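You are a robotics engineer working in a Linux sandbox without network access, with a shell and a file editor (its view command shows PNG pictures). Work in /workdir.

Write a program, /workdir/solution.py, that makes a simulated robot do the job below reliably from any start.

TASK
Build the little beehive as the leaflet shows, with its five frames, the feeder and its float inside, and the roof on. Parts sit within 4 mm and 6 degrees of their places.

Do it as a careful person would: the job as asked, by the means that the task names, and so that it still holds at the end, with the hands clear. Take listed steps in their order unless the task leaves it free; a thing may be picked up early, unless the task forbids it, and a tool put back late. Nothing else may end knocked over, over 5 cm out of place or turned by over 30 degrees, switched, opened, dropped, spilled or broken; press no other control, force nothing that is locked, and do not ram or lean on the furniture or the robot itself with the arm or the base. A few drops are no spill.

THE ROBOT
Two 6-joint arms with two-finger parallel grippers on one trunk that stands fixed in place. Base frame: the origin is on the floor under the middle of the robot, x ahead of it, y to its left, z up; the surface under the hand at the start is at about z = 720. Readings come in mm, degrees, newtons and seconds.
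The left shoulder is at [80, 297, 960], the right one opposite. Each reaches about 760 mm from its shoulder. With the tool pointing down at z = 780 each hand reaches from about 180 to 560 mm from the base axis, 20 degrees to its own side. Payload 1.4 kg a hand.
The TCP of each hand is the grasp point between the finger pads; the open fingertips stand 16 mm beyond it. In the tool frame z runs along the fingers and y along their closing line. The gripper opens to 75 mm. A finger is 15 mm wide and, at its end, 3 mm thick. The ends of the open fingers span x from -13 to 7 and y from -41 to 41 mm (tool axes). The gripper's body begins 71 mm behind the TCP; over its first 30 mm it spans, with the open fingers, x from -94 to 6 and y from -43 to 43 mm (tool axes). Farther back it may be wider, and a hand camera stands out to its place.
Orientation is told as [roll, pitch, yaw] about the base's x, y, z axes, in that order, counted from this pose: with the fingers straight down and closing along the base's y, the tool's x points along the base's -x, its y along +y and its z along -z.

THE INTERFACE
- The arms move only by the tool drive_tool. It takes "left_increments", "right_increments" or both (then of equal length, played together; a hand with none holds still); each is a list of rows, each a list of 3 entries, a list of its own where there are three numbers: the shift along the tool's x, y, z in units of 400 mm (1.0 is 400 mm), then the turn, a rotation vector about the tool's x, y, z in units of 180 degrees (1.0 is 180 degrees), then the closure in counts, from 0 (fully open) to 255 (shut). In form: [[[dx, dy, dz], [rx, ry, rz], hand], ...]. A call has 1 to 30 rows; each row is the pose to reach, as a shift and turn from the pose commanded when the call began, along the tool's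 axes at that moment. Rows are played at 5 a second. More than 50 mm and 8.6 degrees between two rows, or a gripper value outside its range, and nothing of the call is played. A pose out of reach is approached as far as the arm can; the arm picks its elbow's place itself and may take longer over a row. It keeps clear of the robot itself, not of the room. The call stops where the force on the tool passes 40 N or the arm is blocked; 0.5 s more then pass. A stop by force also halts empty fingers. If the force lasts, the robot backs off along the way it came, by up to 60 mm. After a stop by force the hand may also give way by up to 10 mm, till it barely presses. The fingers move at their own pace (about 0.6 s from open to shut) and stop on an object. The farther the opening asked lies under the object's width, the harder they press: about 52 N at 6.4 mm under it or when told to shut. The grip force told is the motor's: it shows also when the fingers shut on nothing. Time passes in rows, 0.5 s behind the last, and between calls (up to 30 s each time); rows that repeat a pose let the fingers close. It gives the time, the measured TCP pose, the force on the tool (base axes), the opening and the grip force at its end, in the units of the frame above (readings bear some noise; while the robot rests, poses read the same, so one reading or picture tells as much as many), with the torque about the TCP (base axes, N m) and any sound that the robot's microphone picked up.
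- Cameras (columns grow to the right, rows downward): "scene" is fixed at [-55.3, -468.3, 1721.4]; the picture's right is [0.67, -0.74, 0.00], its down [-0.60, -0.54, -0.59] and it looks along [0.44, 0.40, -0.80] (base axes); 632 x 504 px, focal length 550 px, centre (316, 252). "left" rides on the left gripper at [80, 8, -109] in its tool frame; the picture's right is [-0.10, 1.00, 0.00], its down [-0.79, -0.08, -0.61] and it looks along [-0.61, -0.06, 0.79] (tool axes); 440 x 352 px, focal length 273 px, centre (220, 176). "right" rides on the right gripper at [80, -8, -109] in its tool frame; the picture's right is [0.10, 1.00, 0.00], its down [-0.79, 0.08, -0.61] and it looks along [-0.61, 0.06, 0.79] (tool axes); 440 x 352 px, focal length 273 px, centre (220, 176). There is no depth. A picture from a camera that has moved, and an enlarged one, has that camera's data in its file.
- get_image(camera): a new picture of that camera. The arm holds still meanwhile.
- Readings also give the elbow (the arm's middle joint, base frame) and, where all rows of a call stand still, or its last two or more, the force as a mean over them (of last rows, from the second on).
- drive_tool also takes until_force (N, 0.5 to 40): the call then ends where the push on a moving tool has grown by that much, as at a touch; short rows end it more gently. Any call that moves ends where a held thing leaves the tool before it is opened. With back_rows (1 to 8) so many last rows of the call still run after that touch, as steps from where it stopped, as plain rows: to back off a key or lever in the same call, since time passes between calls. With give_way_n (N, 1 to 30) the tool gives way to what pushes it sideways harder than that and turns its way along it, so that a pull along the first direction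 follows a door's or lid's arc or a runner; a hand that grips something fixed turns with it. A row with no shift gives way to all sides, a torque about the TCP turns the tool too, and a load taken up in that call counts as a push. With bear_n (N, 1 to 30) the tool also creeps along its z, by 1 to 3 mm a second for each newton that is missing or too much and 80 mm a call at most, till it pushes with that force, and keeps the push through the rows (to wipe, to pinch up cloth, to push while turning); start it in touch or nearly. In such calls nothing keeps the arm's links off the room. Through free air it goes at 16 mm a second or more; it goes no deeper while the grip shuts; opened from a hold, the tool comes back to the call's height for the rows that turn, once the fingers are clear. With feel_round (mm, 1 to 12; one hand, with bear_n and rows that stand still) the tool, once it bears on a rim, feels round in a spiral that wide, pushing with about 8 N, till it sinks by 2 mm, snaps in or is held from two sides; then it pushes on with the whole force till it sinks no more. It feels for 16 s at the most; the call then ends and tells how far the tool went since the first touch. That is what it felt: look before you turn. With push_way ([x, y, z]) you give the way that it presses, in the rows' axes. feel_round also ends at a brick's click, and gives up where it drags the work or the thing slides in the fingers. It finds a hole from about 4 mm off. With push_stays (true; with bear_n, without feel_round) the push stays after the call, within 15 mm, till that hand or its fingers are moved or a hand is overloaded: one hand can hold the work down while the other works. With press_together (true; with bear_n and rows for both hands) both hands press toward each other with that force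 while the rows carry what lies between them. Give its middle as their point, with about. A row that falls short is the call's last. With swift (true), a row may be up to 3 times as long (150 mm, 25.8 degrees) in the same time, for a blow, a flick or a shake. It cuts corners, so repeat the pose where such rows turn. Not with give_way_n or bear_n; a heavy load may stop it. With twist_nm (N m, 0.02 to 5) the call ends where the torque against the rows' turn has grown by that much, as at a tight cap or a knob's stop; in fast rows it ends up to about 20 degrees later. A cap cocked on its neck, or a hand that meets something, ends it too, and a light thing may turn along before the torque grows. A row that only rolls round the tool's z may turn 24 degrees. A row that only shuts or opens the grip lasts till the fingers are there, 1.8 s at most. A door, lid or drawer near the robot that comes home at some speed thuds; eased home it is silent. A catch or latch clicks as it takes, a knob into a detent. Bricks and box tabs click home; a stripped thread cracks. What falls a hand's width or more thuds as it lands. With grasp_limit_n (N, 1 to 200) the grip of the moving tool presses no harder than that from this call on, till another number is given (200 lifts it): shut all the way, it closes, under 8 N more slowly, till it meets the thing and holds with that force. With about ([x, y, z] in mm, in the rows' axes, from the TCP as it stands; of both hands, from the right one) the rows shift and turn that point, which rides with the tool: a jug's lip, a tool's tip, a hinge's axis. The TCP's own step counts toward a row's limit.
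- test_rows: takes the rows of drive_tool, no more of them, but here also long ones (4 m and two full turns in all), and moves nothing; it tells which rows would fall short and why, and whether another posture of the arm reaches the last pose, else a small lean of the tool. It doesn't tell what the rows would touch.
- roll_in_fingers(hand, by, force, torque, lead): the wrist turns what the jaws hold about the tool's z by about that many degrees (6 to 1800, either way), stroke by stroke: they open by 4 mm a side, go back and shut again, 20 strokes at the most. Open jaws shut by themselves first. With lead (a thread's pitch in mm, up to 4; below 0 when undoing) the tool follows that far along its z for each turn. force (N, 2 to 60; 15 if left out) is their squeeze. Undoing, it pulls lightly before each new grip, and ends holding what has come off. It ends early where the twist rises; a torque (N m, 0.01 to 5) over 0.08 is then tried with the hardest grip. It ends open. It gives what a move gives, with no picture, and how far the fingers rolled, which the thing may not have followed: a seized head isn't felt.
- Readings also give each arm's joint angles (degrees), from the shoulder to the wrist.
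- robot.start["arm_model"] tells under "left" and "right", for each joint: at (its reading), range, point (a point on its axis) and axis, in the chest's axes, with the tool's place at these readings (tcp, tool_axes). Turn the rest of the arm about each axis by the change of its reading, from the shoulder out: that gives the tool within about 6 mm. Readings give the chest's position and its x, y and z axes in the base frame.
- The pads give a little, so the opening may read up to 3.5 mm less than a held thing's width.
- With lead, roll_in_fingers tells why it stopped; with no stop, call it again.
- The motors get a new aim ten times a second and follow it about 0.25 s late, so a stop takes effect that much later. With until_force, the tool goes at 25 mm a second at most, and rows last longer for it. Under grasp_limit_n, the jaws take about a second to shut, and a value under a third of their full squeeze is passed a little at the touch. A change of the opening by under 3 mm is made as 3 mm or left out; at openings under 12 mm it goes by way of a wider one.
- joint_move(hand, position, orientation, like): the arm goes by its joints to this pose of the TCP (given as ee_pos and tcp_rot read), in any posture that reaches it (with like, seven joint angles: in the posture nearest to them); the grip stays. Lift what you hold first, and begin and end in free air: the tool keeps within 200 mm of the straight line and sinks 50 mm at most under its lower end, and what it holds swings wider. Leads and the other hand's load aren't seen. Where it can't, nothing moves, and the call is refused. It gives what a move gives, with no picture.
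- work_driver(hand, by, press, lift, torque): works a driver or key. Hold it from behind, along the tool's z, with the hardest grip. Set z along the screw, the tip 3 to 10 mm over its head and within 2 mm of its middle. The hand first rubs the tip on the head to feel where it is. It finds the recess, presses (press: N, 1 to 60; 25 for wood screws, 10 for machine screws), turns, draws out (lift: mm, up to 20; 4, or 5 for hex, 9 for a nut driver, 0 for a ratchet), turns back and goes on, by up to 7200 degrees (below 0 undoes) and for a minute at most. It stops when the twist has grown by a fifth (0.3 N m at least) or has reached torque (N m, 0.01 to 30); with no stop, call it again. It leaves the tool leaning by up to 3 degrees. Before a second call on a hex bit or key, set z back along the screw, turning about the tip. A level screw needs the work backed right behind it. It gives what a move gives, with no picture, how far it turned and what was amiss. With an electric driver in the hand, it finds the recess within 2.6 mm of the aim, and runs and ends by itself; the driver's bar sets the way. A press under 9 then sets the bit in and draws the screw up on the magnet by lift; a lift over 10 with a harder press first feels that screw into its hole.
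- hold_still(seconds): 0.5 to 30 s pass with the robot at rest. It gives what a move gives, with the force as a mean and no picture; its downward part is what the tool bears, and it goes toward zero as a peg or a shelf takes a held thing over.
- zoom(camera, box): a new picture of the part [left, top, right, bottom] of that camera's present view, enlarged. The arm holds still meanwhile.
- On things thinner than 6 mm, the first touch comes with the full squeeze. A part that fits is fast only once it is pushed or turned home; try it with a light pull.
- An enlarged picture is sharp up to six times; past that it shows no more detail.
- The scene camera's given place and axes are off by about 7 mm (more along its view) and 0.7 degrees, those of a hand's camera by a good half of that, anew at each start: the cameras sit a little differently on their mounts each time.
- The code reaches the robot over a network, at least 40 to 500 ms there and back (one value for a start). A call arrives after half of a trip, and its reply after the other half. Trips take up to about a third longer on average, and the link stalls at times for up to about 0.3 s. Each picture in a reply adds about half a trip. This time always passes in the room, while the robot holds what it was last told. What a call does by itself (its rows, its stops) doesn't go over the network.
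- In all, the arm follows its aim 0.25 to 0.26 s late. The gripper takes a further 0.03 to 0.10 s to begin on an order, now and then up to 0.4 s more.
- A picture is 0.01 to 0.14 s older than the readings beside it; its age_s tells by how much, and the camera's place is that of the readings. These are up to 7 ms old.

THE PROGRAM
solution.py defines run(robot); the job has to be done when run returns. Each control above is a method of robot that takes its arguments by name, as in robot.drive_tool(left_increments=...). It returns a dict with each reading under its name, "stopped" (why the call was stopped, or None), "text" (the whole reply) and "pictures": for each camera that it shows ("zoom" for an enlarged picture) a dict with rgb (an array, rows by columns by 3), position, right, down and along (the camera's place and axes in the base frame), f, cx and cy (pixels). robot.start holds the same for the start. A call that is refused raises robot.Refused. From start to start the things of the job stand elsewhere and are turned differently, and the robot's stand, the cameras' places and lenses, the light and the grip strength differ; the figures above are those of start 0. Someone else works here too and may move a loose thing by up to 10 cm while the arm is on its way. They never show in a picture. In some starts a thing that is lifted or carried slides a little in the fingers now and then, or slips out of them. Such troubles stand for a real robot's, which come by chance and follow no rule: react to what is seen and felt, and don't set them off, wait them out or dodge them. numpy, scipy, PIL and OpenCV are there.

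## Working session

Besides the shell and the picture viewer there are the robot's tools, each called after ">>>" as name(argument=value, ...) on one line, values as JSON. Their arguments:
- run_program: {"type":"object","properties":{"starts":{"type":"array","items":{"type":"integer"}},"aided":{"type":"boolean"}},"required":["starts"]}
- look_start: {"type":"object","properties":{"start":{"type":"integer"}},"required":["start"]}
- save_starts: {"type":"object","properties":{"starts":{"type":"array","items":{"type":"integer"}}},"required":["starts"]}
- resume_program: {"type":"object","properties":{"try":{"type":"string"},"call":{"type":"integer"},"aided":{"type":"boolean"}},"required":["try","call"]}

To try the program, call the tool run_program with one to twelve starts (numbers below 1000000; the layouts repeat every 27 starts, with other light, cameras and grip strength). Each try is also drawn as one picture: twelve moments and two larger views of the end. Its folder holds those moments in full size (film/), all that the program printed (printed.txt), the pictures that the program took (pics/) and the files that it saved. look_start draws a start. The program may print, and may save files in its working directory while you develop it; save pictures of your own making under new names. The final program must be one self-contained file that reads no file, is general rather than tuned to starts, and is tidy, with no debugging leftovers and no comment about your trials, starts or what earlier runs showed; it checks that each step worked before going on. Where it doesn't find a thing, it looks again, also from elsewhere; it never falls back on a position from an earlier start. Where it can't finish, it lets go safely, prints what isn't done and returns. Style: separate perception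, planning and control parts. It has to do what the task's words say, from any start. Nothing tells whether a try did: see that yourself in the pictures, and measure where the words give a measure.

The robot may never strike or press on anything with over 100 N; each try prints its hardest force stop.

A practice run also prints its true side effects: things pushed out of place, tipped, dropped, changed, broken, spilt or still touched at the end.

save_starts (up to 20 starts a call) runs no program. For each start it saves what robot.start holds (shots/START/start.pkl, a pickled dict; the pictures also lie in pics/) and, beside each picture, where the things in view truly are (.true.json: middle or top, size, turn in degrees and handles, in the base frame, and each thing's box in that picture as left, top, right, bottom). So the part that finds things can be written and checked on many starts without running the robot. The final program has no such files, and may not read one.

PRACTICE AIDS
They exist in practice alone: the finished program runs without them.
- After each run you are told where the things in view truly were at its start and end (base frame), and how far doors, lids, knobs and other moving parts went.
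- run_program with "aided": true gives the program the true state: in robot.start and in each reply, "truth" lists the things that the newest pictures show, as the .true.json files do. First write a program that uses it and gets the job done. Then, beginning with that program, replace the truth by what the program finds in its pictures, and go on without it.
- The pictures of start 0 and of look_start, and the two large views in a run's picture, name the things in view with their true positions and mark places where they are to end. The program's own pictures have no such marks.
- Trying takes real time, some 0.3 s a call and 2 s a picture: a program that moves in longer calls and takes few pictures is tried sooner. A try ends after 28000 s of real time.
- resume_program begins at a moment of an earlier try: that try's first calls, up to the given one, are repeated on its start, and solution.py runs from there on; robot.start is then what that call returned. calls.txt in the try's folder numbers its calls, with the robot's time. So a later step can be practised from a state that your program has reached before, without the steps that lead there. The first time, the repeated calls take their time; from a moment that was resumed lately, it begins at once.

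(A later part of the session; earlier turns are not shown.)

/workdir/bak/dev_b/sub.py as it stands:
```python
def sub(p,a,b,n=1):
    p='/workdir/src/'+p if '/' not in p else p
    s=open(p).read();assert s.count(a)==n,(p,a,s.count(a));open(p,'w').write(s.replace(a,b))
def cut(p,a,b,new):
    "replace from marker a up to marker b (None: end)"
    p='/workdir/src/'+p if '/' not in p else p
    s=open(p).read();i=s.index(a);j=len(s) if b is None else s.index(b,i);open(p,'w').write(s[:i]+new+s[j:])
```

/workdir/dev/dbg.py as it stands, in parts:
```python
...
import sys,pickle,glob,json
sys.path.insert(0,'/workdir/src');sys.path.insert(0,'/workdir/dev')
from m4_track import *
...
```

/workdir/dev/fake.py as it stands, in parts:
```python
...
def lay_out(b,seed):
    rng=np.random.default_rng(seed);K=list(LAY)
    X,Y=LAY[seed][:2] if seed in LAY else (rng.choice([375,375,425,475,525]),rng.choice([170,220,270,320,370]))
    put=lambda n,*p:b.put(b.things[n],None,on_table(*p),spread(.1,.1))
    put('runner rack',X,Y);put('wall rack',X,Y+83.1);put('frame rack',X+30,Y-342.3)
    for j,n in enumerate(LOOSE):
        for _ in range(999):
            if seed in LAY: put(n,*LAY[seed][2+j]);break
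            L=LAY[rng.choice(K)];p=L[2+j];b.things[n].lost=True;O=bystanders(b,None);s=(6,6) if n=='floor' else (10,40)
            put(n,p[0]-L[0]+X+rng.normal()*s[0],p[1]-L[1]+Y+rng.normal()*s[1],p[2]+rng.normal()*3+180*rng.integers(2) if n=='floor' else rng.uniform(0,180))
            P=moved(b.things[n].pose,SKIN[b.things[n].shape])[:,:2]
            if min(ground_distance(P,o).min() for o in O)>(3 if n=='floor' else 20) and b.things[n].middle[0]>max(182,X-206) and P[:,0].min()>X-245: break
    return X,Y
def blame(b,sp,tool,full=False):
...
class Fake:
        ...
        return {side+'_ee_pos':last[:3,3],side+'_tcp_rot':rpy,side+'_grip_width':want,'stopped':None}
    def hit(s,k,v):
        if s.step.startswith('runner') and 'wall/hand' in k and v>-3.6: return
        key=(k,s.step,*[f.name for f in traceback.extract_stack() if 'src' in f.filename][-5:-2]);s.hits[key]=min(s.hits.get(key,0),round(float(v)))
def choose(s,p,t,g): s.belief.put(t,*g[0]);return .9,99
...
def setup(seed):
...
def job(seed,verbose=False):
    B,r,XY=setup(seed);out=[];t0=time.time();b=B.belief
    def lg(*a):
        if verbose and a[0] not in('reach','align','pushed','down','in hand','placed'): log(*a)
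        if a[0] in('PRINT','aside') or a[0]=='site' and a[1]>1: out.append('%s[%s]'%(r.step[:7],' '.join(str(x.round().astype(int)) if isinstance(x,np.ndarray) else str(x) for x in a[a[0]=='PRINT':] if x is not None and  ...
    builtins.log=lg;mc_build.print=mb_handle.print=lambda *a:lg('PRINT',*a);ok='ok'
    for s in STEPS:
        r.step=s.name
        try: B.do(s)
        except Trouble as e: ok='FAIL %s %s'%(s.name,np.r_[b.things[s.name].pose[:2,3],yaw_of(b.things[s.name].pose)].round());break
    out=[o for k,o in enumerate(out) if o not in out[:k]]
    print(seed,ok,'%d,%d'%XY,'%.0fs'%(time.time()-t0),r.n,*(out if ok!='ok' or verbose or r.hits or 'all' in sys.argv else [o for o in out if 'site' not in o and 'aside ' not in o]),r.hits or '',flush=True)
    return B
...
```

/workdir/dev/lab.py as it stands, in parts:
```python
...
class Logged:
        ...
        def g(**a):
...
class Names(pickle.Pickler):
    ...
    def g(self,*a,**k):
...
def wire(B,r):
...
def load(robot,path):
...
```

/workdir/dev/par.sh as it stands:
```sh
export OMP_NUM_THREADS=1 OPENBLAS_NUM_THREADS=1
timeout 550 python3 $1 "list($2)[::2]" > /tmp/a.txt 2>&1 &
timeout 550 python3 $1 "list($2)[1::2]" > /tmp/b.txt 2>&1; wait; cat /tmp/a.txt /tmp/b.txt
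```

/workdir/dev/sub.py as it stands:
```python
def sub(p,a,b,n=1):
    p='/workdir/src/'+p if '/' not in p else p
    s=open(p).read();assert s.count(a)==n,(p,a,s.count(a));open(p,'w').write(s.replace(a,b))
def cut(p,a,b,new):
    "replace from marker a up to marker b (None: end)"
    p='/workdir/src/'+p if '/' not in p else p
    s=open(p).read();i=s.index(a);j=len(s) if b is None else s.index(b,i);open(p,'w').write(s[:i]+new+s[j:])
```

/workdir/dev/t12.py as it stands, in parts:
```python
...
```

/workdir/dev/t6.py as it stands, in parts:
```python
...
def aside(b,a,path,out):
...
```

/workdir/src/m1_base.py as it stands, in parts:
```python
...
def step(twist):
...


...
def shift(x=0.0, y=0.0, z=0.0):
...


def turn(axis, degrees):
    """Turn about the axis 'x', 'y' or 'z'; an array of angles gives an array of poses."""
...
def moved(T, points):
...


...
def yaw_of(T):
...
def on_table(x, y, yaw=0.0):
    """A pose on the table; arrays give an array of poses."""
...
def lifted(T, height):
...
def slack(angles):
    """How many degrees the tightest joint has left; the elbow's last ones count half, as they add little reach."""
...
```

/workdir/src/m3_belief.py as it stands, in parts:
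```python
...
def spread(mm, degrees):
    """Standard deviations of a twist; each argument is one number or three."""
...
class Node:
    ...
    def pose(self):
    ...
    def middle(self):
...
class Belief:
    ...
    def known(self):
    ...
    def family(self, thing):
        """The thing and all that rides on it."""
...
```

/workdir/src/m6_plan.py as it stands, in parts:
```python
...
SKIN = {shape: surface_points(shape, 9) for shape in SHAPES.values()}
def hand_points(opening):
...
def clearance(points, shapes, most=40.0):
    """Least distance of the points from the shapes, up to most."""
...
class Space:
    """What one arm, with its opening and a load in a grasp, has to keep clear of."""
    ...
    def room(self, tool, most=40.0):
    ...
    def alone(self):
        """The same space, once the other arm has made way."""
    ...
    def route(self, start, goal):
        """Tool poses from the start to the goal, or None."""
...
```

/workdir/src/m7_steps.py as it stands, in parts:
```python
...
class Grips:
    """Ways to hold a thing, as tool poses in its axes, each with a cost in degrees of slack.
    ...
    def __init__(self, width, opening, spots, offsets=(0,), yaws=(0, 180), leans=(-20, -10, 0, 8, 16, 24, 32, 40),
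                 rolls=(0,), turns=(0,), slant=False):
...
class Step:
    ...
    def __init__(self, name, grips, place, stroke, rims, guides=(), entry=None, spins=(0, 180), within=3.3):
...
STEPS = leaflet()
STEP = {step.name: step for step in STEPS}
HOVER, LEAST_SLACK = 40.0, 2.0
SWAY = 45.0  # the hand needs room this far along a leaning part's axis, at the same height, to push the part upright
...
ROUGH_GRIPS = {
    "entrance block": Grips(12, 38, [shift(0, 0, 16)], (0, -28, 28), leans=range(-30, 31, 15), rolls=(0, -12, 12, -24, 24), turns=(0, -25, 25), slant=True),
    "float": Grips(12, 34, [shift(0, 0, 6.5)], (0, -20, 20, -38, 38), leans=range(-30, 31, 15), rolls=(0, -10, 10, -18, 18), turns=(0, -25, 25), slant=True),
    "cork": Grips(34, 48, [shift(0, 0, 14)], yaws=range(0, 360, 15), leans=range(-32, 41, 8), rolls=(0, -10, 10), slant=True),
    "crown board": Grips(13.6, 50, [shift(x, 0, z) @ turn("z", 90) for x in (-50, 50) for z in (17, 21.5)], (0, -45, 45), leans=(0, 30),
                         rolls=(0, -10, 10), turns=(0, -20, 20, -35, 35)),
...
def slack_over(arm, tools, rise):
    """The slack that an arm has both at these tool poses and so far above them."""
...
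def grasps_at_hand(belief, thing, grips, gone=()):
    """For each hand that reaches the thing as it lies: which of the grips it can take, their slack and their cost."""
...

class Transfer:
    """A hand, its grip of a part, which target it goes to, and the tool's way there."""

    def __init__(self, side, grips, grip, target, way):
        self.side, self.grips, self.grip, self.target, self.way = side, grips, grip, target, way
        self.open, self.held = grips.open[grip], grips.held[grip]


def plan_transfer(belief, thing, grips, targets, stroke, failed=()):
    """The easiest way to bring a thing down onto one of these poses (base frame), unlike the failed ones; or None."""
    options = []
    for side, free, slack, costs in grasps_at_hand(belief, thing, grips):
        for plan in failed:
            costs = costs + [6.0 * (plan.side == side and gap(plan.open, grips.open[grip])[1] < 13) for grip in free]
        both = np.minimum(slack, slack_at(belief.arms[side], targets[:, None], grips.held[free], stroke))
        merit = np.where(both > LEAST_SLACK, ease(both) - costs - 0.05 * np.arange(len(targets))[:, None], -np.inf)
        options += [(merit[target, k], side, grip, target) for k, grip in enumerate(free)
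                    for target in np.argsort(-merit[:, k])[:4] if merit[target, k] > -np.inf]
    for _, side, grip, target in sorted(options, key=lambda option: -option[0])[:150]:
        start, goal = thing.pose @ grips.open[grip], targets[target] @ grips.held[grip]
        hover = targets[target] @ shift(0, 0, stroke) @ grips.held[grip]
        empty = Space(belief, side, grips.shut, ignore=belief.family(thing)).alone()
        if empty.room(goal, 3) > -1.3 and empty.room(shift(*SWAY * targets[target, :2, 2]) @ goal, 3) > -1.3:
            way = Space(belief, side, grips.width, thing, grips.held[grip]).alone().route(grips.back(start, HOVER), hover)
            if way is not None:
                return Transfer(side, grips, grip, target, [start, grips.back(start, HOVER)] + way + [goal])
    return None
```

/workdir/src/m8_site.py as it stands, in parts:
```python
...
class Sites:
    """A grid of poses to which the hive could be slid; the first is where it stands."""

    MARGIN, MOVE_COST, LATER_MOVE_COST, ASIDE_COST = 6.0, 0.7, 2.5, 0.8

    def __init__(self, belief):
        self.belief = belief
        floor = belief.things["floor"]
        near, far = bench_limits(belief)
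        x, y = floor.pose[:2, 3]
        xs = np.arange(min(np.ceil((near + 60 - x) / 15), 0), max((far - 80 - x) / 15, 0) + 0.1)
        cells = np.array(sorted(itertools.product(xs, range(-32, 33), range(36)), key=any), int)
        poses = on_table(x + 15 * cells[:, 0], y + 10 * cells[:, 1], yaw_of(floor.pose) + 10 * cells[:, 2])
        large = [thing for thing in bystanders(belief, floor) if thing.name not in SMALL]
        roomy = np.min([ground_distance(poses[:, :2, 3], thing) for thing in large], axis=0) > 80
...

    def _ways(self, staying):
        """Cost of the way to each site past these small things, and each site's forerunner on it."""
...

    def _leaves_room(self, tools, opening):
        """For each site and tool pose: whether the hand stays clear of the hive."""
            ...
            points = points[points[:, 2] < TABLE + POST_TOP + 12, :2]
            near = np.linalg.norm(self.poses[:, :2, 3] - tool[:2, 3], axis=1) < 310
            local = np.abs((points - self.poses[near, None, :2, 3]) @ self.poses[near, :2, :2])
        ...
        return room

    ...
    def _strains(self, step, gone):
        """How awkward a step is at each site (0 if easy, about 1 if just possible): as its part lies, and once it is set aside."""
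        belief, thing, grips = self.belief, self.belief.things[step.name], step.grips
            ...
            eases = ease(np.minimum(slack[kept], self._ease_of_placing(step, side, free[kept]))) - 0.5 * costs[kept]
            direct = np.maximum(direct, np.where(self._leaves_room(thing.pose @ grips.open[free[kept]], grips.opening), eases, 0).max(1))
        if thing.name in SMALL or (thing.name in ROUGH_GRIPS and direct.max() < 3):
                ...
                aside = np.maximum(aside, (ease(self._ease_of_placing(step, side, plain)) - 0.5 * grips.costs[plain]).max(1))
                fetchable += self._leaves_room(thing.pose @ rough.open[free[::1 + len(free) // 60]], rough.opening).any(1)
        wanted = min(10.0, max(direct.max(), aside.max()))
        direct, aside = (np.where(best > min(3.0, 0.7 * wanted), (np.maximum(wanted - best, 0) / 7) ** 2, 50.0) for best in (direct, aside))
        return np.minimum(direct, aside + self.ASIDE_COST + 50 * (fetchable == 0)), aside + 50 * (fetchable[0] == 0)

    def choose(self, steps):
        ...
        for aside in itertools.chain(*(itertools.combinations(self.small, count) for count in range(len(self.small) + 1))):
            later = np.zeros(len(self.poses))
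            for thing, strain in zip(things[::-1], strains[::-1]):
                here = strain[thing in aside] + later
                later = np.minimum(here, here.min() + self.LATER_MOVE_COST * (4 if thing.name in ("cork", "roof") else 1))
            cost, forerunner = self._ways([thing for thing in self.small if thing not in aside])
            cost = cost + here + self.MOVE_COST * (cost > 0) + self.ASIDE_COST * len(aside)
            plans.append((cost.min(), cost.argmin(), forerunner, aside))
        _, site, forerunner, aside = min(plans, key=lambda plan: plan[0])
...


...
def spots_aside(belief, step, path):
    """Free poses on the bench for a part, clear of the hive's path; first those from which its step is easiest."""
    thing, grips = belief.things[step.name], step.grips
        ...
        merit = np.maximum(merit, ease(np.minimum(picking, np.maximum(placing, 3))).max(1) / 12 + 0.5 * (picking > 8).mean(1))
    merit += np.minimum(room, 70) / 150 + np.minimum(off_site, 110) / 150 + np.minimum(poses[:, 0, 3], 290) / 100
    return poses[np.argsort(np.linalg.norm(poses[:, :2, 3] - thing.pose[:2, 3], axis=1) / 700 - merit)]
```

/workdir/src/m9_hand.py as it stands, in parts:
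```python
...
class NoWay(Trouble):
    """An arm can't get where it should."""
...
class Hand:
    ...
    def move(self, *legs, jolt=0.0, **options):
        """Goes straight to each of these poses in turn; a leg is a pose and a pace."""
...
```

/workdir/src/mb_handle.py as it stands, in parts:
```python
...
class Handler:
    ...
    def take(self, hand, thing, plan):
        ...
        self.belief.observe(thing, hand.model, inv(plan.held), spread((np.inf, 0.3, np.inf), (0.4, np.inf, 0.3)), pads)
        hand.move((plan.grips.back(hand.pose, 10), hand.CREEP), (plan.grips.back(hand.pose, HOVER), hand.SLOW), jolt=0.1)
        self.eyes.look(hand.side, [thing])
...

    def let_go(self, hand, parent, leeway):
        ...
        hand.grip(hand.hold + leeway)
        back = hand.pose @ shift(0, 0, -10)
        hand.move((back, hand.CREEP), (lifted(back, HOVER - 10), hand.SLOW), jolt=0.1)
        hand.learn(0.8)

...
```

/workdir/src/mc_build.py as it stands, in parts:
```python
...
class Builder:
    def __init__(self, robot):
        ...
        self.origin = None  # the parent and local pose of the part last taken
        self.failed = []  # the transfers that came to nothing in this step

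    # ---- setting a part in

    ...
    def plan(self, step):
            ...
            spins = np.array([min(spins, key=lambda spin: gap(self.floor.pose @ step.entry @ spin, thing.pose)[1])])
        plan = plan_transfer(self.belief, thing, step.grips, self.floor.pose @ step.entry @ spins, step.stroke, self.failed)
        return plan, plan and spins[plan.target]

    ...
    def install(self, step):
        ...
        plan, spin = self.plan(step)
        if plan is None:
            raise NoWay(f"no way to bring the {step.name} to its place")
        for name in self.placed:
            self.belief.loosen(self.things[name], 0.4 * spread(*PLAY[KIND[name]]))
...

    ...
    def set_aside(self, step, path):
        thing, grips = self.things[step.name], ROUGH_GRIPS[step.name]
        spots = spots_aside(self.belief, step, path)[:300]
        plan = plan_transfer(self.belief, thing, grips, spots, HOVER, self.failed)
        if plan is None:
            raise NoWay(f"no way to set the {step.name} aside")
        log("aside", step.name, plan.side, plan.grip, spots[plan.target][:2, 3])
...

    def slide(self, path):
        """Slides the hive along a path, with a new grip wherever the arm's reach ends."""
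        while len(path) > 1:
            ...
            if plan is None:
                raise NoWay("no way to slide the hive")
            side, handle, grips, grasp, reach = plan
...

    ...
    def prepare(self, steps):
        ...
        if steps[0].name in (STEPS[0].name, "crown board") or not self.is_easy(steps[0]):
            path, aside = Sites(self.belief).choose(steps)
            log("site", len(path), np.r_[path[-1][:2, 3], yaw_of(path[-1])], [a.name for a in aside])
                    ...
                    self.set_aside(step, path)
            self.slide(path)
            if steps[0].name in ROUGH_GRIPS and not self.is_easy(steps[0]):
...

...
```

```bash
cd /workdir; python3 - <<'E'
import sys;sys.path.insert(0,'/workdir/dev')
from sub import *
f='/workdir/src/m7_steps.py'
cut(f,'''        empty = Space(belief, side, grips.shut''','''            way = Space(belief''','''        if has_room(belief, side, thing, grips, goal, SWAY * targets[target, :2, 2]):
''')
sub(f,'''def plan_transfer(''','''def way_off(tool):
    """How the opened fingers are drawn off a part."""
    back = tool @ shift(0, 0, -10)
    return back, lifted(back, HOVER - 10)


def has_room(belief, side, thing, grips, goal, sway):
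    """Whether the hand fits where it lets a part go, if only just in the hive, and can leave."""
    tight = Space(belief, side, grips.shut, ignore=belief.family(thing)).alone()
    wide = Space(belief, side, grips.opening, ignore=belief.family(thing) + belief.family(belief.things["floor"])).alone()
    return all(tight.room(tool, 3) > -1.3 and all(wide.room(T, 6) > 4 for T in (lifted(tool, 5), *way_off(tool)))
               for tool in [goal] + [shift(*sway) @ goal] * bool(np.abs(sway).max() > 5))


def plan_transfer(''')
f='/workdir/src/mb_handle.py'
sub(f,'''        back = hand.pose @ shift(0, 0, -10)
        hand.move((back, hand.CREEP), (lifted(back, HOVER - 10), hand.SLOW), jolt=0.1)
''','''        hand.move(*zip(way_off(hand.pose), (hand.CREEP, hand.SLOW)), jolt=0.1)
''')
f='/workdir/dev/fake.py'
sub(f,"    def hit(s,k,v):\n","    def hit(s,k,v):\n        if k=='backdrop/load' and s.step in('roof','crown board') and v>-25: return\n")
E
cd dev; bash par.sh fake.py "[5,7,8]+list(range(20,39))" | cut -c1-700
```

```text
5 ok 375,170 47s 312 cork[no way to bring the cork to its place] 
8 ok 375,220 39s 302 
21 ok 375,320 40s 284 
23 ok 375,320 46s 284 
25 ok 425,170 36s 269 
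27 ok 375,320 59s 315 
29 ok 525,170 60s 318 end wal[site 10 [478   5  40]] end wal[aside entrance block right 45 [ 340 -400]] front w[site 9 [357  -6  80]] front w[aside cork right 516 [ 315 -275]] entranc[aside entrance block right 30 [ 340 -400]] {('limit', 'entrance block', 'do', 'install', 'right_block'): -6, ('front wall/hand', 'runner 2', 'do', 'install', 'let_go'): -4}
31 ok 425,370 32s 265 
33 ok 525,270 45s 275 
35 ok 375,220 33s 265 
37 ok 375,320 32s 270 
7 ok 475,170 35s 280 
20 FAIL crown board [680. 643.  59.] 525,220 51s 228 end wal[site 11 [408  73 -99]] front w[site 11 [439  34 171]] crown b[no way to set the crown board aside] 
22 ok 475,220 44s 266 
24 FAIL cork [188.  90. 148.] 375,220 76s 259 end wal[site 3 [393  47 -96]] entranc[aside entrance block left 15 [238 500]] float[aside float right 15 [ 288 -350]] cork[no way to set the cork aside] 
26 ok 525,270 40s 284 
28 FAIL crown board [619. 832. 147.] 475,370 39s 219 end wal[site 11 [ 346  130 -152]] crown b[no way to set the crown board aside] 
30 ok 375,220 32s 264 
32 ok 525,170 39s 287 end wal[site 11 [400   7  59]] front w[site 6 [384  -4 109]] roof[aside roof right 79 [ 540 -575]] {('front wall/hand', 'runner 2', 'do', 'install', 'let_go'): -4}
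34 ok 375,170 40s 293 
36 ok 375,170 36s 283 
38 ok 375,270 38s 280 
```

```bash
cd /workdir/dev; export OMP_NUM_THREADS=1; (python3 fake.py "[24]" v | grep -v "watch\|plan" | cut -c1-200 > /tmp/a.txt &  python3 fake.py "[5]" v | grep -v "watch" | tail -14| cut -c1-200 > /tmp/b.txt; wait); cat /tmp/a.txt /tmp/b.txt; python3 t12.py 24 cork
```

```text
0 site 3 393.0 46.9 -96.0 []
8 slid floor 1.1 -0.7 0.0 0.0 0.0 -0.2
69 site 1 392.2 45.8 -96.2 []
69 aside entrance block left 15 238.0 500.0
218 site 1 392.2 45.8 -96.2 []
218 aside float right 15 288.0 -350.0
242 site 1 392.2 45.8 -96.2 []
259 site 1 392.2 45.8 -96.2 []
259 PRINT no way to set the cork aside
259 site 1 392.2 45.8 -96.2 []
259 PRINT no way to set the cork aside
259 site 1 392.2 45.8 -96.2 []
259 PRINT no way to set the cork aside
259 site 1 392.2 45.8 -96.2 []
259 PRINT no way to set the cork aside
259 site 1 392.2 45.8 -96.2 []
259 PRINT no way to set the cork aside
259 site 1 392.2 45.8 -96.2 []
259 PRINT no way to set the cork aside
259 site 1 392.2 45.8 -96.2 []
259 PRINT no way to set the cork aside
24 FAIL cork [188.  90. 148.] 375,220 71s 259 end wal[site 3 [393  47 -96]] entranc[aside entrance block left 15 [238 500]] float[aside float right 15 [ 288 -350]] cork[no way to set the cork aside] 
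175 plan frame 4 right 1
191 plan frame 5 right 1
207 plan feeder right 5
223 plan float right 9
236 site 1 325.8 3.9 -146.2 []
236 plan crown board left 14
252 site 1 325.8 3.9 -146.2 []
252 aside cork right 87 488.0 -75.0
265 PRINT no way to bring the cork to its place
266 site 1 325.8 3.9 -146.2 []
266 aside cork left 458 413.0 475.0
280 plan cork left 79
295 plan roof right 7
5 ok 375,170 47s 312 front w[site 7 [ 327    5 -146]] entranc[aside entrance block left 90 [288 450]] cork[aside cork right 87 [488 -75]] cork[no way to bring the cork to its place] cork[aside cork le
[187.68  89.68] 147.74910621000106
left 720 reach 475 free 36
  room 6.0 slack 47.2 cost 0.8 [-0.28  0.01 -0.96] [-0.96  0.04  0.28] [-44.  36. 122.  34.  11. -41.]
  room 6.2 slack 45.6 cost 0.8 [-0.27 -0.06 -0.96] [-0.94 -0.21  0.28] [-41.  33. 128.  29.  13. -53.]
  room 5.9 slack 43.5 cost 0.8 [-0.26  0.08 -0.96] [-0.92  0.29  0.28] [-48.  38. 117.  38.   8. -30.]
  room 5.9 slack 43.1 cost 1.2 [-0.36 -0.19 -0.91] [-0.81 -0.43  0.41] [-34.  35. 130.  27.  21. -60.]
  room 7.0 slack 46.8 cost 1.2 [-0.4  -0.09 -0.91] [-0.89 -0.2   0.41] [-38.  39. 122.  35.  18. -48.]
right 720 reach 414 free 25
  room 6.2 slack 20.3 cost 0.8 [-0.27 -0.06 -0.96] [-0.94 -0.21  0.28] [ 62.  62.  69.  60. -12.  48.]
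  room 5.4 slack 25.7 cost 0.8 [-0.28  0.01 -0.96] [-0.96  0.04  0.28] [ 60.  57.  79.  52. -14.  62.]
  room 5.5 slack 31.7 cost 1.2 [-0.34  0.22 -0.91] [-0.77  0.49  0.41] [ 56.  49.  99.  33. -24.  88.]
  room 7.0 slack 12.3 cost 1.2 [-0.4  -0.09 -0.91] [-0.89 -0.2   0.41] [ 60.  70.  57.  70. -17.  45.]
  room 7.0 slack 22.4 cost 1.2 [-0.41  0.02 -0.91] [-0.91  0.04  0.41] [ 58.  62.  72.  58. -21.  58.]
```

```bash
cd /workdir; python3 - <<'E'
import sys;sys.path.insert(0,'/workdir/dev')
from sub import *
f='/workdir/src/m8_site.py'
cut(f,'''    def _leaves_room(''','''            near = np.linalg''','''    def _leaves_room(self, thing, grips, chosen):
        """For each site and each of the chosen grips: whether the hand gets at the thing past the hive."""
        hand, room = hand_points(grips.opening)[::7], np.ones((len(self.poses), len(chosen)), bool)
        for k, tool in enumerate(thing.pose @ grips.open[chosen]):
            points = np.r_[moved(tool, hand), moved(grips.back(tool, HOVER), hand)]
            points = points[points[:, 2] < TABLE + POST_TOP + (35 if thing.name in ("cork", "roof") else 12), :2]
''')
sub(f,"self._leaves_room(thing.pose @ grips.open[free[kept]], grips.opening)","self._leaves_room(thing, grips, free[kept])")
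sub(f,"self._leaves_room(thing.pose @ rough.open[free[::1 + len(free) // 60]], rough.opening)","self._leaves_room(thing, rough, free[::1 + len(free) // 60])")
sub(f,'''        return np.minimum(direct, aside + self.ASIDE_COST + 50 * (fetchable == 0)), aside + 50 * (fetchable[0] == 0)
''','''        shunned = np.zeros(len(self.poses), bool)
        for k, site in enumerate(self.shunned[step.name]):
            shunned |= np.linalg.norm((self.poses - site)[:, :2] @ [[90, 0], [0, 0], [0, 0], [0, 1]], axis=(1, 2)) < 30 + 15 * k
        barred = 50.0 * (shunned | (fetchable == 0))
        return np.minimum(direct + 50 * shunned, aside + self.ASIDE_COST + barred), aside + barred[0]
''')
sub(f,'''    """A grid of poses to which the hive could be slid; the first is where it stands."""
''','''    """A grid of poses to which the hive could be slid; the first is where it stands.

    Shunned gives, for each part, the sites at which no way was found for it.
    """
''')
sub(f,'''    def __init__(self, belief):
        self.belief = belief
        floor''','''    def __init__(self, belief, shunned):
        self.belief, self.shunned = belief, shunned
        floor''')
sub(f,'''"""Free poses on the bench for a part, clear of the hive's path; first those from which its step is easiest."""''','''"""Free poses on the bench for a part, clear of the hive's path, and their costs: least where its step is easiest."""''')
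sub(f,'''    return poses[np.argsort(np.linalg.norm(poses[:, :2, 3] - thing.pose[:2, 3], axis=1) / 700 - merit)]
''','''    costs = 25 * (np.linalg.norm(poses[:, :2, 3] - thing.pose[:2, 3], axis=1) / 700 - merit)
    best = np.argsort(costs)[:600]
    return poses[best], costs[best]
''')
f='/workdir/src/m7_steps.py'
sub(f,"def plan_transfer(belief, thing, grips, targets, stroke, failed=()):","def plan_transfer(belief, thing, grips, targets, target_costs, stroke, failed):")
sub(f,"- 0.05 * np.arange(len(targets))[:, None]","- target_costs[:, None]")
f='/workdir/src/mc_build.py'
sub(f,"@ spins, step.stroke, self.failed)","@ spins, np.zeros(len(spins)), step.stroke, self.failed)")
sub(f,'''        spots = spots_aside(self.belief, step, path)[:300]
        plan = plan_transfer(self.belief, thing, grips, spots, HOVER, self.failed)
        if plan is None:
''','''        spots, costs = spots_aside(self.belief, step, path)
        plan = plan_transfer(self.belief, thing, grips, spots, costs, HOVER, self.failed)
        if plan is None:
            self.shunned[step.name].append(self.floor.pose)
''')
sub(f,'''        if plan is None:
            raise NoWay(f"no way to bring''','''        if plan is None:
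            self.shunned[step.name].append(self.floor.pose)
            raise NoWay(f"no way to bring''')
sub(f,'''    def slide(self, path):
        """Slides the hive along a path,''','''    def slide(self, step, path):
        """Slides the hive along a path to a step's site,''')
sub(f,'''                raise NoWay("no way to slide the hive")''','''                self.shunned[step.name].append(path[-1])
                raise NoWay("no way to slide the hive")''')
sub(f,"self.slide(path)","self.slide(steps[0], path)")
sub(f,"Sites(self.belief)","Sites(self.belief, self.shunned)")
sub(f,'''came to nothing in this step
''','''came to nothing in this step
        self.shunned = {step.name: [] for step in STEPS}
''')
f='/workdir/dev/fake.py'
sub(f,"and P[:,0].min()>X-245: break","and P[:,0].min()>X-245 and (n=='floor' or min(np.linalg.norm(b.things[n].middle[:2]-SHOULDER[k][:2]) for k in SIDES)<685): break")
E
cd dev; bash par.sh fake.py "[5,8]+list(range(20,39))" | cut -c1-700
```

```text
5 ok 375,170 56s 339 front w[site 7 [ 327    5 -146]] entranc[aside entrance block left 90 [288 450]] cork[aside cork right 87 [488 -75]] cork[no way to bring the cork to its place] cork[site 17 [326  54  -6]] cork[no way to set the cork aside] cork[site 3 [356  34  14]] cork[aside cork right 26 [ 388 -450]] cork[no clear way for the right hand] cork[aside cork right 59 [ 488 -100]] {('front wall/hand', 'cork', 'put_back', 'set_on_bench', 'let_go'): -5}
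20 ok 525,220 44s 274 
22 ok 475,220 44s 266 
24 FAIL cork [188.  90. 148.] 375,220 74s 277 front w[site 2 [ 363   57 -106]] entranc[site 2 [ 362   56 -116]] entranc[aside entrance block left 315 [288 500]] frame 3[site 2 [ 361   55 -106]] cork[no way to set the cork aside] cork[site 3 [362  56 -86]] 
26 ok 525,270 45s 285 
28 ok 475,370 29s 279 
30 ok 375,220 34s 264 
32 ok 525,170 37s 287 end wal[site 11 [400   7  59]] front w[site 6 [384  -4 109]] roof[aside roof right 79 [ 540 -575]] {('front wall/hand', 'runner 2', 'do', 'install', 'let_go'): -4}
34 ok 375,170 42s 293 
36 ok 375,170 34s 283 
38 ok 375,270 38s 281 
8 ok 375,220 41s 302 
21 ok 375,320 40s 284 
23 ok 375,320 43s 284 
25 ok 425,170 32s 269 
27 ok 375,320 39s 290 
29 ok 525,170 46s 287 
31 ok 425,370 27s 265 
33 ok 525,270 47s 275 
35 ok 375,220 31s 265 
37 ok 375,320 33s 270 
```

```bash
cd /workdir; python3 - <<'E'
import sys;sys.path.insert(0,'/workdir/dev')
from sub import *
f='/workdir/src/m8_site.py'
cut(f,'''    merit += np.minimum(room, 70)''','''    best = np.argsort''','''    x, way = poses[:, 0, 3], np.linalg.norm(poses[:, :2, 3] - thing.pose[:2, 3], axis=1)
    merit += (np.minimum(room, 70) + np.minimum(off_site, 110) + np.minimum(far - x, 140)) / 150 + np.minimum(x, 290) / 100
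    costs = 25 * (way / 700 + 0.3 * (way < 40) - merit)
''')
f='/workdir/dev/fake.py'
sub(f,"except Trouble as e: ok=","except Trouble as e: wire(B,None);pickle.dump(B,open(f'/tmp/fail{seed}.pkl','wb'));ok=")
E
cd dev; cat > t13.py <<'E'
from fake import *
seed,name=int(sys.argv[1]),sys.argv[2]
B=pickle.load(open(f'/tmp/fail{seed}.pkl','rb'));b=B.belief
for t in b.things.values(): t.shape=PLATFORM if t.name=='platform' else SHAPES[KIND.get(t.name,t.name)]
t=b.things[name];print(t.pose[:2,3],yaw_of(t.pose),B.floor.pose[:2,3],yaw_of(B.floor.pose))
G=ROUGH_GRIPS[name] if 'rough' in sys.argv else STEP[name].grips
for side,arm in b.arms.items():
    tools=t.pose@G.open;sl=slack_over(arm,tools,HOVER);sp=Space(b,side,G.opening).alone()
    ok=np.nonzero(sl>2)[0];rooms=np.array([min(sp.room(G.back(tools[k],d),10) for d in(0,20,40)) for k in ok])
    print(side,len(tools),'reach',len(ok),'free',(rooms>1.2).sum())
    for j in np.argsort(-np.minimum(rooms,5)+.1*G.costs[ok])[:3]:
        k=ok[j];print('  room %.1f slack %.1f'%(rooms[j],sl[k]),tools[k][:3,2].round(2),tools[k][:3,0].round(2),[blame(b,sp,G.back(tools[k],d),1) for d in(0,40)])
E
bash par.sh fake.py "[5,24]" | cut -c1-700; python3 t13.py 24 cork rough
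```

```text
5 ok 375,170 44s 296 
24 FAIL cork [188.  90. 148.] 375,220 80s 277 front w[site 2 [ 363   57 -106]] entranc[site 2 [ 362   56 -116]] entranc[aside entrance block left 315 [288 500]] frame 3[site 2 [ 361   55 -106]] cork[no way to set the cork aside] cork[site 3 [362  56 -86]] 
[187.68  89.68] 147.74910621000106 [362.73  56.53] -86.08627767763576
left 720 reach 475 free 0
  room -4.9 slack 40.7 [-0.23  0.15 -0.96] [-0.81  0.51  0.28] ['front wall/hand -4.9 at [ -62.   36. -105.]', 'front wall/hand -4.6 at [-49.  54. -59.]']
  room -5.0 slack 40.7 [-0.14 -0.03 -0.99] [-0.97 -0.22  0.14] ['front wall/hand -5.0 at [-94.  34. -52.]', 'front wall/hand -4.3 at [-77. -26. -62.]']
  room -4.9 slack 43.4 [-0.26  0.08 -0.96] [-0.92  0.29  0.28] ['front wall/hand -4.9 at [-61.  54. -71.]', 'front wall/hand -4.9 at [-94. -43. -52.]']
right 720 reach 414 free 0
  room -4.9 slack 28.3 [-0.23  0.15 -0.96] [-0.81  0.51  0.28] ['front wall/hand -4.9 at [ -62.   36. -105.]', 'front wall/hand -4.6 at [-49.  54. -59.]']
  room -5.0 slack 25.0 [-0.14 -0.03 -0.99] [-0.97 -0.22  0.14] ['front wall/hand -5.0 at [-94.  34. -52.]', 'front wall/hand -4.3 at [-77. -26. -62.]']
  room -4.9 slack 31.1 [-0.26  0.08 -0.96] [-0.92  0.29  0.28] ['front wall/hand -4.9 at [-61.  54. -71.]', 'front wall/hand -4.9 at [-94. -43. -52.]']
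```

```bash
cd /workdir; python3 - <<'E'
import sys;sys.path.insert(0,'/workdir/dev')
from sub import *
f='/workdir/src/m8_site.py'
sub(f,'''        barred = 50.0 * (shunned | (fetchable == 0))
        return np.minimum(direct + 50 * shunned, aside + self.ASIDE_COST + barred), aside + barred[0]
''','''        at_hand = thing in self.small and not shunned[0] and any(grasps_at_hand(belief, thing, ROUGH_GRIPS[thing.name]))
        return np.minimum(direct, aside + self.ASIDE_COST + 50 * (fetchable == 0)) + 50 * shunned, aside + 50 * (not at_hand)
''')
sub(f,"as its part lies, and once it is set aside.","as its part lies, and if it is set aside now.")
E
cd dev; bash par.sh fake.py "[8,24]+list(range(40,60))" | cut -c1-700
```

```text
8 ok 375,220 62s 304 end wal[site 3 [ 389   46 -100]] end wal[no way to set the cork aside] end wal[site 2 [419  46 -90]] front w[site 15 [344  57 150]] front w[aside entrance block left 243 [263 525]] float[aside float right 542 [ 288 -250]] {('platform/load', 'roof', 'set_down', 'hover', 'travel'): -6}
40 ok 425,320 41s 266 
42 ok 375,320 66s 292 end wal[no way to set the cork aside] cork[no way to set the cork aside] 
44 ok 475,170 46s 266 
46 ok 425,370 40s 279 
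48 ok 375,220 52s 304 entranc[no way to bring the entrance block to its place] 
50 ok 475,320 45s 308 
52 ok 525,320 50s 289 end wal[site 4 [475 150  21]] front w[site 11 [385 121 111]] crown b[aside crown board left 261 [440 725]] {('front wall/hand', 'runner 2', 'do', 'install', 'let_go'): -4}
54 ok 375,220 55s 295 
56 ok 375,320 48s 270 
58 ok 425,220 36s 267 
24 ok 375,220 37s 281 
41 ok 475,370 48s 286 
43 ok 425,320 35s 266 
45 ok 525,270 47s 289 end wal[site 9 [420 110  77]] end wal[aside entrance block left 105 [315 400]] front w[site 4 [374  99 106]] {('front wall/hand', 'runner 2', 'do', 'install', 'let_go'): -4}
47 ok 375,320 54s 295 
49 ok 375,220 44s 282 
51 ok 375,370 50s 279 
53 ok 475,170 53s 297 
55 ok 525,370 59s 309 
57 ok 375,320 40s 266 
59 ok 475,270 42s 278 
```

```bash
cd /workdir; python3 - <<'E'
import sys;sys.path.insert(0,'/workdir/dev')
from sub import *
f='/workdir/src/m7_steps.py'
cut(f,'''class Transfer:''','''def way_off''','''class Transfer:
    """A hand, its grip of a part, how it steps aside in lifting, which target it goes to, and the tool's way there."""

    def __init__(self, side, grips, grip, sidestep, target, way):
        self.side, self.grips, self.grip, self.sidestep, self.target, self.way = side, grips, grip, sidestep, target, way
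        self.open, self.held = grips.open[grip], grips.held[grip]


def sidestep_for(belief, thing):
    """The least shift that takes a part, raised a little, out from under the platform."""
    skin = moved(lifted(thing.pose, 10), SKIN[thing.shape])
    others = [(other.shape, other.pose) for other in belief.known() if other is not thing]
    for far, bearing in itertools.product((0, 20, 40, 60, 85), (0, 45, -45, 90, -90)):
        offset = far * np.array([np.cos(bearing * DEG), np.sin(bearing * DEG), 0])
        if clearance(skin + offset + [0, 0, 90], TRUNK, 12) > 10 and (not far or clearance(skin + offset, others, 8) > 6):
            return shift(*offset)
    return np.eye(4)


''')
cut(f,'''    for _, side, grip, target in sorted(options''',None,'''    sidestep = sidestep_for(belief, thing)
    for _, side, grip, target in sorted(options, key=lambda option: -option[0])[:150]:
        start, goal = thing.pose @ grips.open[grip], targets[target] @ grips.held[grip]
        raised, hover = sidestep @ grips.back(start, HOVER), targets[target] @ shift(0, 0, stroke) @ grips.held[grip]
        if belief.arms[side].slack(raised) > 0 and has_room(belief, side, thing, grips, goal, SWAY * targets[target, :2, 2]):
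            way = Space(belief, side, grips.width, thing, grips.held[grip]).alone().route(raised, hover)
            if way is not None:
                return Transfer(side, grips, grip, sidestep, target, [start, raised] + way + [goal])
    return None
''') if False else None
s=open(f).read();k=s.index("    for _, side, grip, target in sorted(options")
open(f,'w').write(s[:k]+'''    sidestep = sidestep_for(belief, thing)
    for _, side, grip, target in sorted(options, key=lambda option: -option[0])[:150]:
        start, goal = thing.pose @ grips.open[grip], targets[target] @ grips.held[grip]
        raised, hover = sidestep @ grips.back(start, HOVER), targets[target] @ shift(0, 0, stroke) @ grips.held[grip]
        if belief.arms[side].slack(raised) > 0 and has_room(belief, side, thing, grips, goal, SWAY * targets[target, :2, 2]):
            way = Space(belief, side, grips.width, thing, grips.held[grip]).alone().route(raised, hover)
            if way is not None:
                return Transfer(side, grips, grip, sidestep, target, [start, raised] + way + [goal])
    return None
''')
f='/workdir/src/mb_handle.py'
sub(f,"hand.move((plan.grips.back(hand.pose, 10), hand.CREEP), (plan.grips.back(hand.pose, HOVER), hand.SLOW), jolt=0.1)",
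"""low, high = plan.grips.back(hand.pose, 10), plan.grips.back(hand.pose, HOVER)
        hand.move((low, hand.CREEP), (plan.sidestep @ low, hand.SLOW), (plan.sidestep @ high, hand.SLOW), jolt=0.1)""")
E
cd dev; cat > t14.py <<'E'
from fake import *
import m7_steps,collections
B,r,XY=setup(int(sys.argv[1]));b=B.belief;st=STEP[sys.argv[2]];t=b.things[st.name]
path,aside=Sites(b,B.shunned).choose(STEPS);spots,costs=spots_aside(b,st,path);print(len(spots),[(s[:2,3].round().tolist(),round(c)) for s,c in zip(spots[:300:30],costs[:300:30])])
C=collections.Counter();hr=m7_steps.has_room;ro=Space.route
def h(b,side,thing,g,goal,sw): v=hr(b,side,thing,g,goal,sw);C[side,'room',v,tuple(goal[:2,3].round(-2)),'' if v else blame(b,Space(b,side,g.opening,ignore=[thing]).alone(),lifted(goal,5))]+=1;return v
def rr(s,a,c): v=ro(s,a,c);C[s.side,'route',v is not None,blame(b,s,a,1),blame(b,s,lifted(a,40),1)]+=1;return v
m7_steps.has_room=h;Space.route=rr
print(plan_transfer(b,t,ROUGH_GRIPS[st.name],spots,costs,HOVER,[]));[print(*k,v) for k,v in C.most_common(12)]
E
python3 t14.py 8 cork
```

```text
600 [([288.0, -200.0], -150), ([263.0, -225.0], -146), ([263.0, -100.0], -144), ([388.0, -400.0], -141), ([388.0, -450.0], -139), ([313.0, -700.0], -137), ([288.0, -700.0], -136), ([363.0, -675.0], -134), ([263.0, -725.0], -133), ([463.0, -450.0], -132)]
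None
left room False (np.float64(200.0), np.float64(-100.0)) floor/hand 23
left room False (np.float64(300.0), np.float64(-200.0)) platform/hand 14
left room False (np.float64(300.0), np.float64(-100.0)) floor/hand 9
left room False (np.float64(300.0), np.float64(-200.0)) frame 1/hand 6
right room False (np.float64(300.0), np.float64(-200.0)) frame 2/hand 4
right room False (np.float64(300.0), np.float64(-200.0)) platform/hand 4
left room False (np.float64(300.0), np.float64(-100.0)) frame 1/hand 4
left room False (np.float64(300.0), np.float64(-200.0)) frame 2/hand 4
right room False (np.float64(300.0), np.float64(-200.0)) floor/hand 2
right room False (np.float64(300.0), np.float64(-200.0)) frame 2/link 2
left room False (np.float64(200.0), np.float64(-100.0)) frame 2/hand 2
left room False (np.float64(200.0), np.float64(-100.0)) frame 1/hand 1
```

```bash
cd /workdir; python3 - <<'E'
import sys;sys.path.insert(0,'/workdir/dev')
from sub import *
f='/workdir/src/m7_steps.py'
sub(f,'''        options += [(merit[target, k], side, grip, target) for k, grip in enumerate(free)
                    for target in np.argsort(-merit[:, k])[:4] if merit[target, k] > -np.inf]
''','''        options += [(merit[target, k], side, free[k], target) for target in range(len(targets))
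                    for k in np.argsort(-merit[target])[:max(3, 200 // len(targets))] if merit[target, k] > -np.inf]
''')
sub(f,"-option[0])[:150]","-option[0])[:500]")
f='/workdir/src/m8_site.py'
sub(f,"(np.minimum(room, 70) + np.minimum(off_site, 110) + np.minimum(far - x, 140)) / 150","(np.minimum(room, 120) + np.minimum(off_site, 110) + np.minimum(far - x, 140)) / 150")
E
cd dev; bash par.sh fake.py "[8,42,48,5]+list(range(60,76))" | cut -c1-700
```

```text
8 ok 375,220 52s 304 
48 ok 375,220 52s 303 entranc[no way to bring the entrance block to its place] 
60 ok 375,220 33s 281 
62 ok 425,320 42s 270 
64 ok 425,370 40s 269 
66 ok 525,370 48s 302 
68 ok 425,270 30s 270 
70 ok 475,220 52s 281 end wal[site 9 [340  88  14]] roof[aside roof right 55 [ 415 -600]] {('front wall/hand', 'runner 2', 'do', 'install', 'let_go'): -4}
72 ok 525,370 35s 292 
74 ok 375,370 38s 283 
42 ok 375,320 40s 278 
5 ok 375,170 33s 281 
61 ok 425,220 32s 266 
63 ok 425,270 36s 268 
65 FAIL entrance block [196.   1.   5.] 375,170 82s 80 front w[site 2 [411 -13  88]] entranc[no way to set the entrance block aside] entranc[site 6 [351  -2  78]] entranc[site 4 [306  -3  88]] 
67 ok 475,270 53s 277 end wal[site 12 [420 119  82]] entranc[site 4 [405  98 112]] {('front wall/hand', 'runner 2', 'do', 'install', 'let_go'): -4}
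69 ok 375,270 37s 288 
71 ok 525,220 36s 275 end wal[site 4 [431  54  66]] front w[site 5 [386  53 105]] {('front wall/hand', 'runner 2', 'do', 'install', 'let_go'): -4}
73 ok 525,270 35s 276 
75 ok 475,220 43s 276 end wal[site 3 [439  56  79]] front w[site 7 [349  44 118]] {('front wall/hand', 'runner 2', 'do', 'install', 'let_go'): -4}
```

```bash
cd /workdir/dev; export OMP_NUM_THREADS=1; python3 t12.py 65 "entrance block" | head -8; python3 t13.py 65 "entrance block" rough; cat > t15.py <<'E'
from fake import *
B,r,XY=setup(int(sys.argv[1]));b=B.belief;st=STEP[sys.argv[2]];t=b.things[st.name];print(B.floor.pose[:2,3],yaw_of(B.floor.pose))
S=Sites(b,B.shunned);d,a=S._strains(st,b.family(B.floor));print(len(d),d[0],a[0],d.min(),a.min(),(d<10).sum(),(a<10).sum())
print([(s,len(f)) for s,f,_,_ in grasps_at_hand(b,t,ROUGH_GRIPS[st.name])])
print(S.poses[:,0,3].min(),S.poses[:,0,3].max(),S.poses[:,1,3].min(),S.poses[:,1,3].max())
E
python3 t15.py 65 "entrance block"
```

```text
[195.97   1.04] 5.065944506576279
left 450 reach 362 free 37
  room 7.0 slack 39.4 cost 0.8 [-0.26 -0.02 -0.97] [-0.96 -0.09  0.26] [-52.  43. 106.  39.  13. -56.]
  room 10.0 slack 31.5 cost 1.5 [-0.5  -0.04 -0.87] [-0.86 -0.08  0.5 ] [-47.  54.  94.  52.  23. -48.]
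  room 6.7 slack 41.8 cost 2.4 [-0.26 -0.02 -0.97] [-0.96 -0.09  0.26] [-56.  41. 110.  36.  13. -60.]
  room 10.0 slack 36.7 cost 2.4 [-0.26 -0.02 -0.97] [-0.96 -0.09  0.26] [-49.  46. 100.  43.  12. -53.]
  room 10.0 slack 35.8 cost 3.2 [-0.5  -0.04 -0.87] [-0.86 -0.08  0.5 ] [-51.  51. 100.  47.  24. -52.]
right 450 reach 345 free 26
[195.97   1.04] 5.065944506576279 [351.03  -2.84] 78.17036934103801
left 450 reach 362 free 0
  room -5.0 slack 39.4 [-0.26 -0.02 -0.97] [-0.96 -0.09  0.26] ['back wall/hand -4.9 at [-60. -19. -45.]', 'back wall/hand -5.0 at [-42. -26. -62.]']
  room -5.0 slack 31.5 [-0.5  -0.04 -0.87] [-0.86 -0.08  0.5 ] ['back wall/hand -4.9 at [ -25.    9. -105.]', 'back wall/hand -5.0 at [-27. -19. -45.]']
  room -5.0 slack 36.7 [-0.26 -0.02 -0.97] [-0.96 -0.09  0.26] ['back wall/hand -5.0 at [-42.  44. -76.]', 'back wall/hand -4.9 at [-17. -38. -36.]']
right 450 reach 345 free 0
  room -5.0 slack 36.2 [-0.26 -0.02 -0.97] [-0.96 -0.09  0.26] ['back wall/hand -4.9 at [-60. -19. -45.]', 'back wall/hand -5.0 at [-42. -26. -62.]']
  room -5.0 slack 26.2 [-0.5  -0.04 -0.87] [-0.86 -0.08  0.5 ] ['back wall/hand -4.9 at [ -25.    9. -105.]', 'back wall/hand -5.0 at [-27. -19. -45.]']
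  room -5.0 slack 32.9 [-0.26 -0.02 -0.97] [-0.96 -0.09  0.26] ['back wall/hand -5.0 at [-42.  44. -76.]', 'back wall/hand -4.9 at [-17. -38. -36.]']
[426.44 -13.41] 78.08826644965882
1043 50.0 50.0 0.0 0.0 49 660
[('left', 20), ('right', 14)]
276.4440921497191 426.4440921497191 -53.40568723864245 56.59431276135755
```

```bash
cd /workdir; python3 - <<'E'
import sys;sys.path.insert(0,'/workdir/dev')
from sub import *
f='/workdir/src/m8_site.py'
sub(f,'''            later = np.zeros(len(self.poses))
''','''            cost, forerunner = self._ways([thing for thing in self.small if thing not in aside])
            later = np.zeros(len(self.poses))
''')
sub(f,"here = strain[thing in aside] + later","here = strain[thing in aside] + later + 30 * np.isinf(cost)")
sub(f,'''            cost, forerunner = self._ways([thing for thing in self.small if thing not in aside])
            cost = cost +''','''            cost = cost +''')
E
cd dev; bash par.sh fake.py "[65,48]+list(range(76,94))" | cut -c1-700
```

```text
65 FAIL entrance block [196.   1.   5.] 375,170 83s 80 front w[site 2 [411 -13  88]] entranc[no way to set the entrance block aside] entranc[site 6 [351  -2  78]] entranc[site 4 [306  -3  88]] 
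76 ok 425,370 40s 266 
78 ok 475,270 41s 278 
80 ok 525,320 43s 276 
82 ok 475,370 65s 277 
84 ok 475,320 34s 273 
86 FAIL crown board [591. 718.  37.] 525,320 72s 289 end wal[site 4 [431 157  75]] front w[site 12 [386 117 175]] crown b[no way to set the crown board aside] crown b[site 3 [ 417  118 -175]] crown b[site 3 [ 447  139 -155]] crown b[site 5 [ 432  150 -115]] crown b[site 7 [ 388  151 -165]] crown b[site 11 [403 142  95]] crown b[site 8 [433 141  25]] 
88 ok 425,220 35s 283 
90 ok 475,220 36s 269 
92 ok 425,320 39s 255 
48 ok 375,220 53s 303 entranc[no way to bring the entrance block to its place] 
77 ok 375,320 55s 284 
79 ok 375,370 38s 269 
81 ok 375,270 37s 264 
83 ok 475,220 44s 290 
85 ok 475,170 46s 297 end wal[site 19 [331  24  72]] end wal[aside entrance block left 105 [290 525]] entranc[site 3 [332  14  92]] {('front wall/hand', 'runner 2', 'do', 'install', 'let_go'): -4}
87 ok 475,270 35s 292 
89 ok 525,270 43s 276 end wal[site 4 [466 103  23]] front w[site 11 [392  94 113]] {('front wall/hand', 'runner 2', 'do', 'install', 'let_go'): -4}
91 ok 475,220 41s 281 end wal[site 14 [347  81  17]] end wal[aside entrance block right 62 [ 365 -200]] {('front wall/hand', 'runner 2', 'do', 'install', 'let_go'): -4}
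93 ok 525,370 75s 339 
```

```bash
cd /workdir/dev; export OMP_NUM_THREADS=1; cat >> t15.py <<'E'
cost,_=S._ways(list(S.small));print('reachable',np.isfinite(cost).sum())
for k in np.nonzero((d<10)&np.isfinite(cost))[0][::3]: print(S.poses[k,:2,3].round(),round(yaw_of(S.poses[k])),d[k].round(1),a[k].round(1),cost[k].round(2))
E
python3 t15.py 65 "entrance block" | tail -20;  python3 t12.py 86 "crown board"
```

```text
[('left', 20), ('right', 14)]
276.4440921497191 426.4440921497191 -53.40568723864245 56.59431276135755
reachable 515
[396. -23.] -92 0.0 0.0 9.02
[396. -13.] -82 0.0 0.0 9.02
[396.   7.] -92 0.0 0.0 8.99
[396.  17.] -82 0.0 0.0 9.02
[411. -13.] -102 0.0 0.0 9.27
[411.  -3.] -112 0.0 0.0 9.49
[411.  -3.] -82 0.0 0.0 9.16
[411.   7.] -92 0.0 0.0 9.06
[411.  17.] -102 0.0 0.0 9.26
[411.  27.] -92 0.0 0.0 9.07
[426. -13.] -92 0.0 0.0 9.25
[426.  -3.] -102 0.0 0.0 9.58
[426.  -3.] -72 0.0 0.0 9.77
[426.   7.] -102 0.0 0.0 9.58
[426.   7.] -72 0.0 0.0 9.72
[426.  17.] -92 0.0 0.0 9.24
[426.  27.] -82 0.0 0.0 9.5
[590.87 717.58] 37.29930465920903
left 720 reach 0 free 0
right 720 reach 0 free 0
```

```bash
cd /workdir; python3 - <<'E'
import sys;sys.path.insert(0,'/workdir/dev')
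from sub import *
f='/workdir/src/m8_site.py'
sub(f," + later + 30 * np.isinf(cost)"," + later")
sub(f,"np.minimum(here, here.min() + self.LATER","np.minimum(here, (here + 0.5 * cost).min() + self.LATER")
E
cd dev; cat > t16.py <<'E'
from fake import *
B,r,XY=setup(0);b=B.belief
for t in b.things.values():
    if t.name not in('platform','runner rack'): t.lost=t.parent is None
b.things['runner rack'].local=on_table(900,-900)
ac=turn('z',90)
for name,Gs in (('crown board',[STEP['crown board'].grips,ROUGH_GRIPS['crown board'],
   Grips(13.6,32,[shift(x,0,z)@ac for x in(-50,50) for z in(17,20)],(0,-45,45),leans=(0,20,35),rolls=(0,-10,10,-20,20),turns=(0,-15,15))]),
   ('roof',[STEP['roof'].grips,ROUGH_GRIPS['roof'],Grips(18,38,[shift(0,0,z) for z in(55,59)],(0,-30,30),leans=(0,20,35),rolls=(0,-10,10,-20,20),turns=(0,-15,15))])):
  t=b.things[name]
  for G in Gs:
    out=[]
    for yaw in range(0,180,15):
        for d in range(780,500,-10):
            b.put(t,None,on_table(60+d*np.cos(.7),300+d*np.sin(.7),40+yaw),spread(.1,.1));arm=b.arms['left'];T=t.pose@G.open;sl=slack_over(arm,T,HOVER);sp=Space(b,'left',G.opening).alone()
            if any(sp.room(T[k],3)>1.2 for k in np.nonzero(sl>2)[0]): break
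        out.append(d)
    print(name,len(G.open),out)
E
OMP_NUM_THREADS=1 python3 t16.py
```

```text
crown board 160 [580, 600, 640, 660, 670, 670, 660, 670, 670, 660, 640, 600]
crown board 720 [660, 680, 690, 690, 690, 680, 670, 680, 690, 690, 690, 680]
crown board 1080 [670, 680, 700, 710, 710, 700, 690, 700, 710, 710, 700, 680]
roof 16 [660, 650, 640, 610, 580, 540, 520, 540, 580, 610, 640, 650]
roof 90 [630, 630, 630, 630, 620, 610, 580, 600, 620, 630, 630, 630]
roof 540 [670, 670, 670, 660, 640, 630, 620, 620, 640, 660, 670, 670]
```

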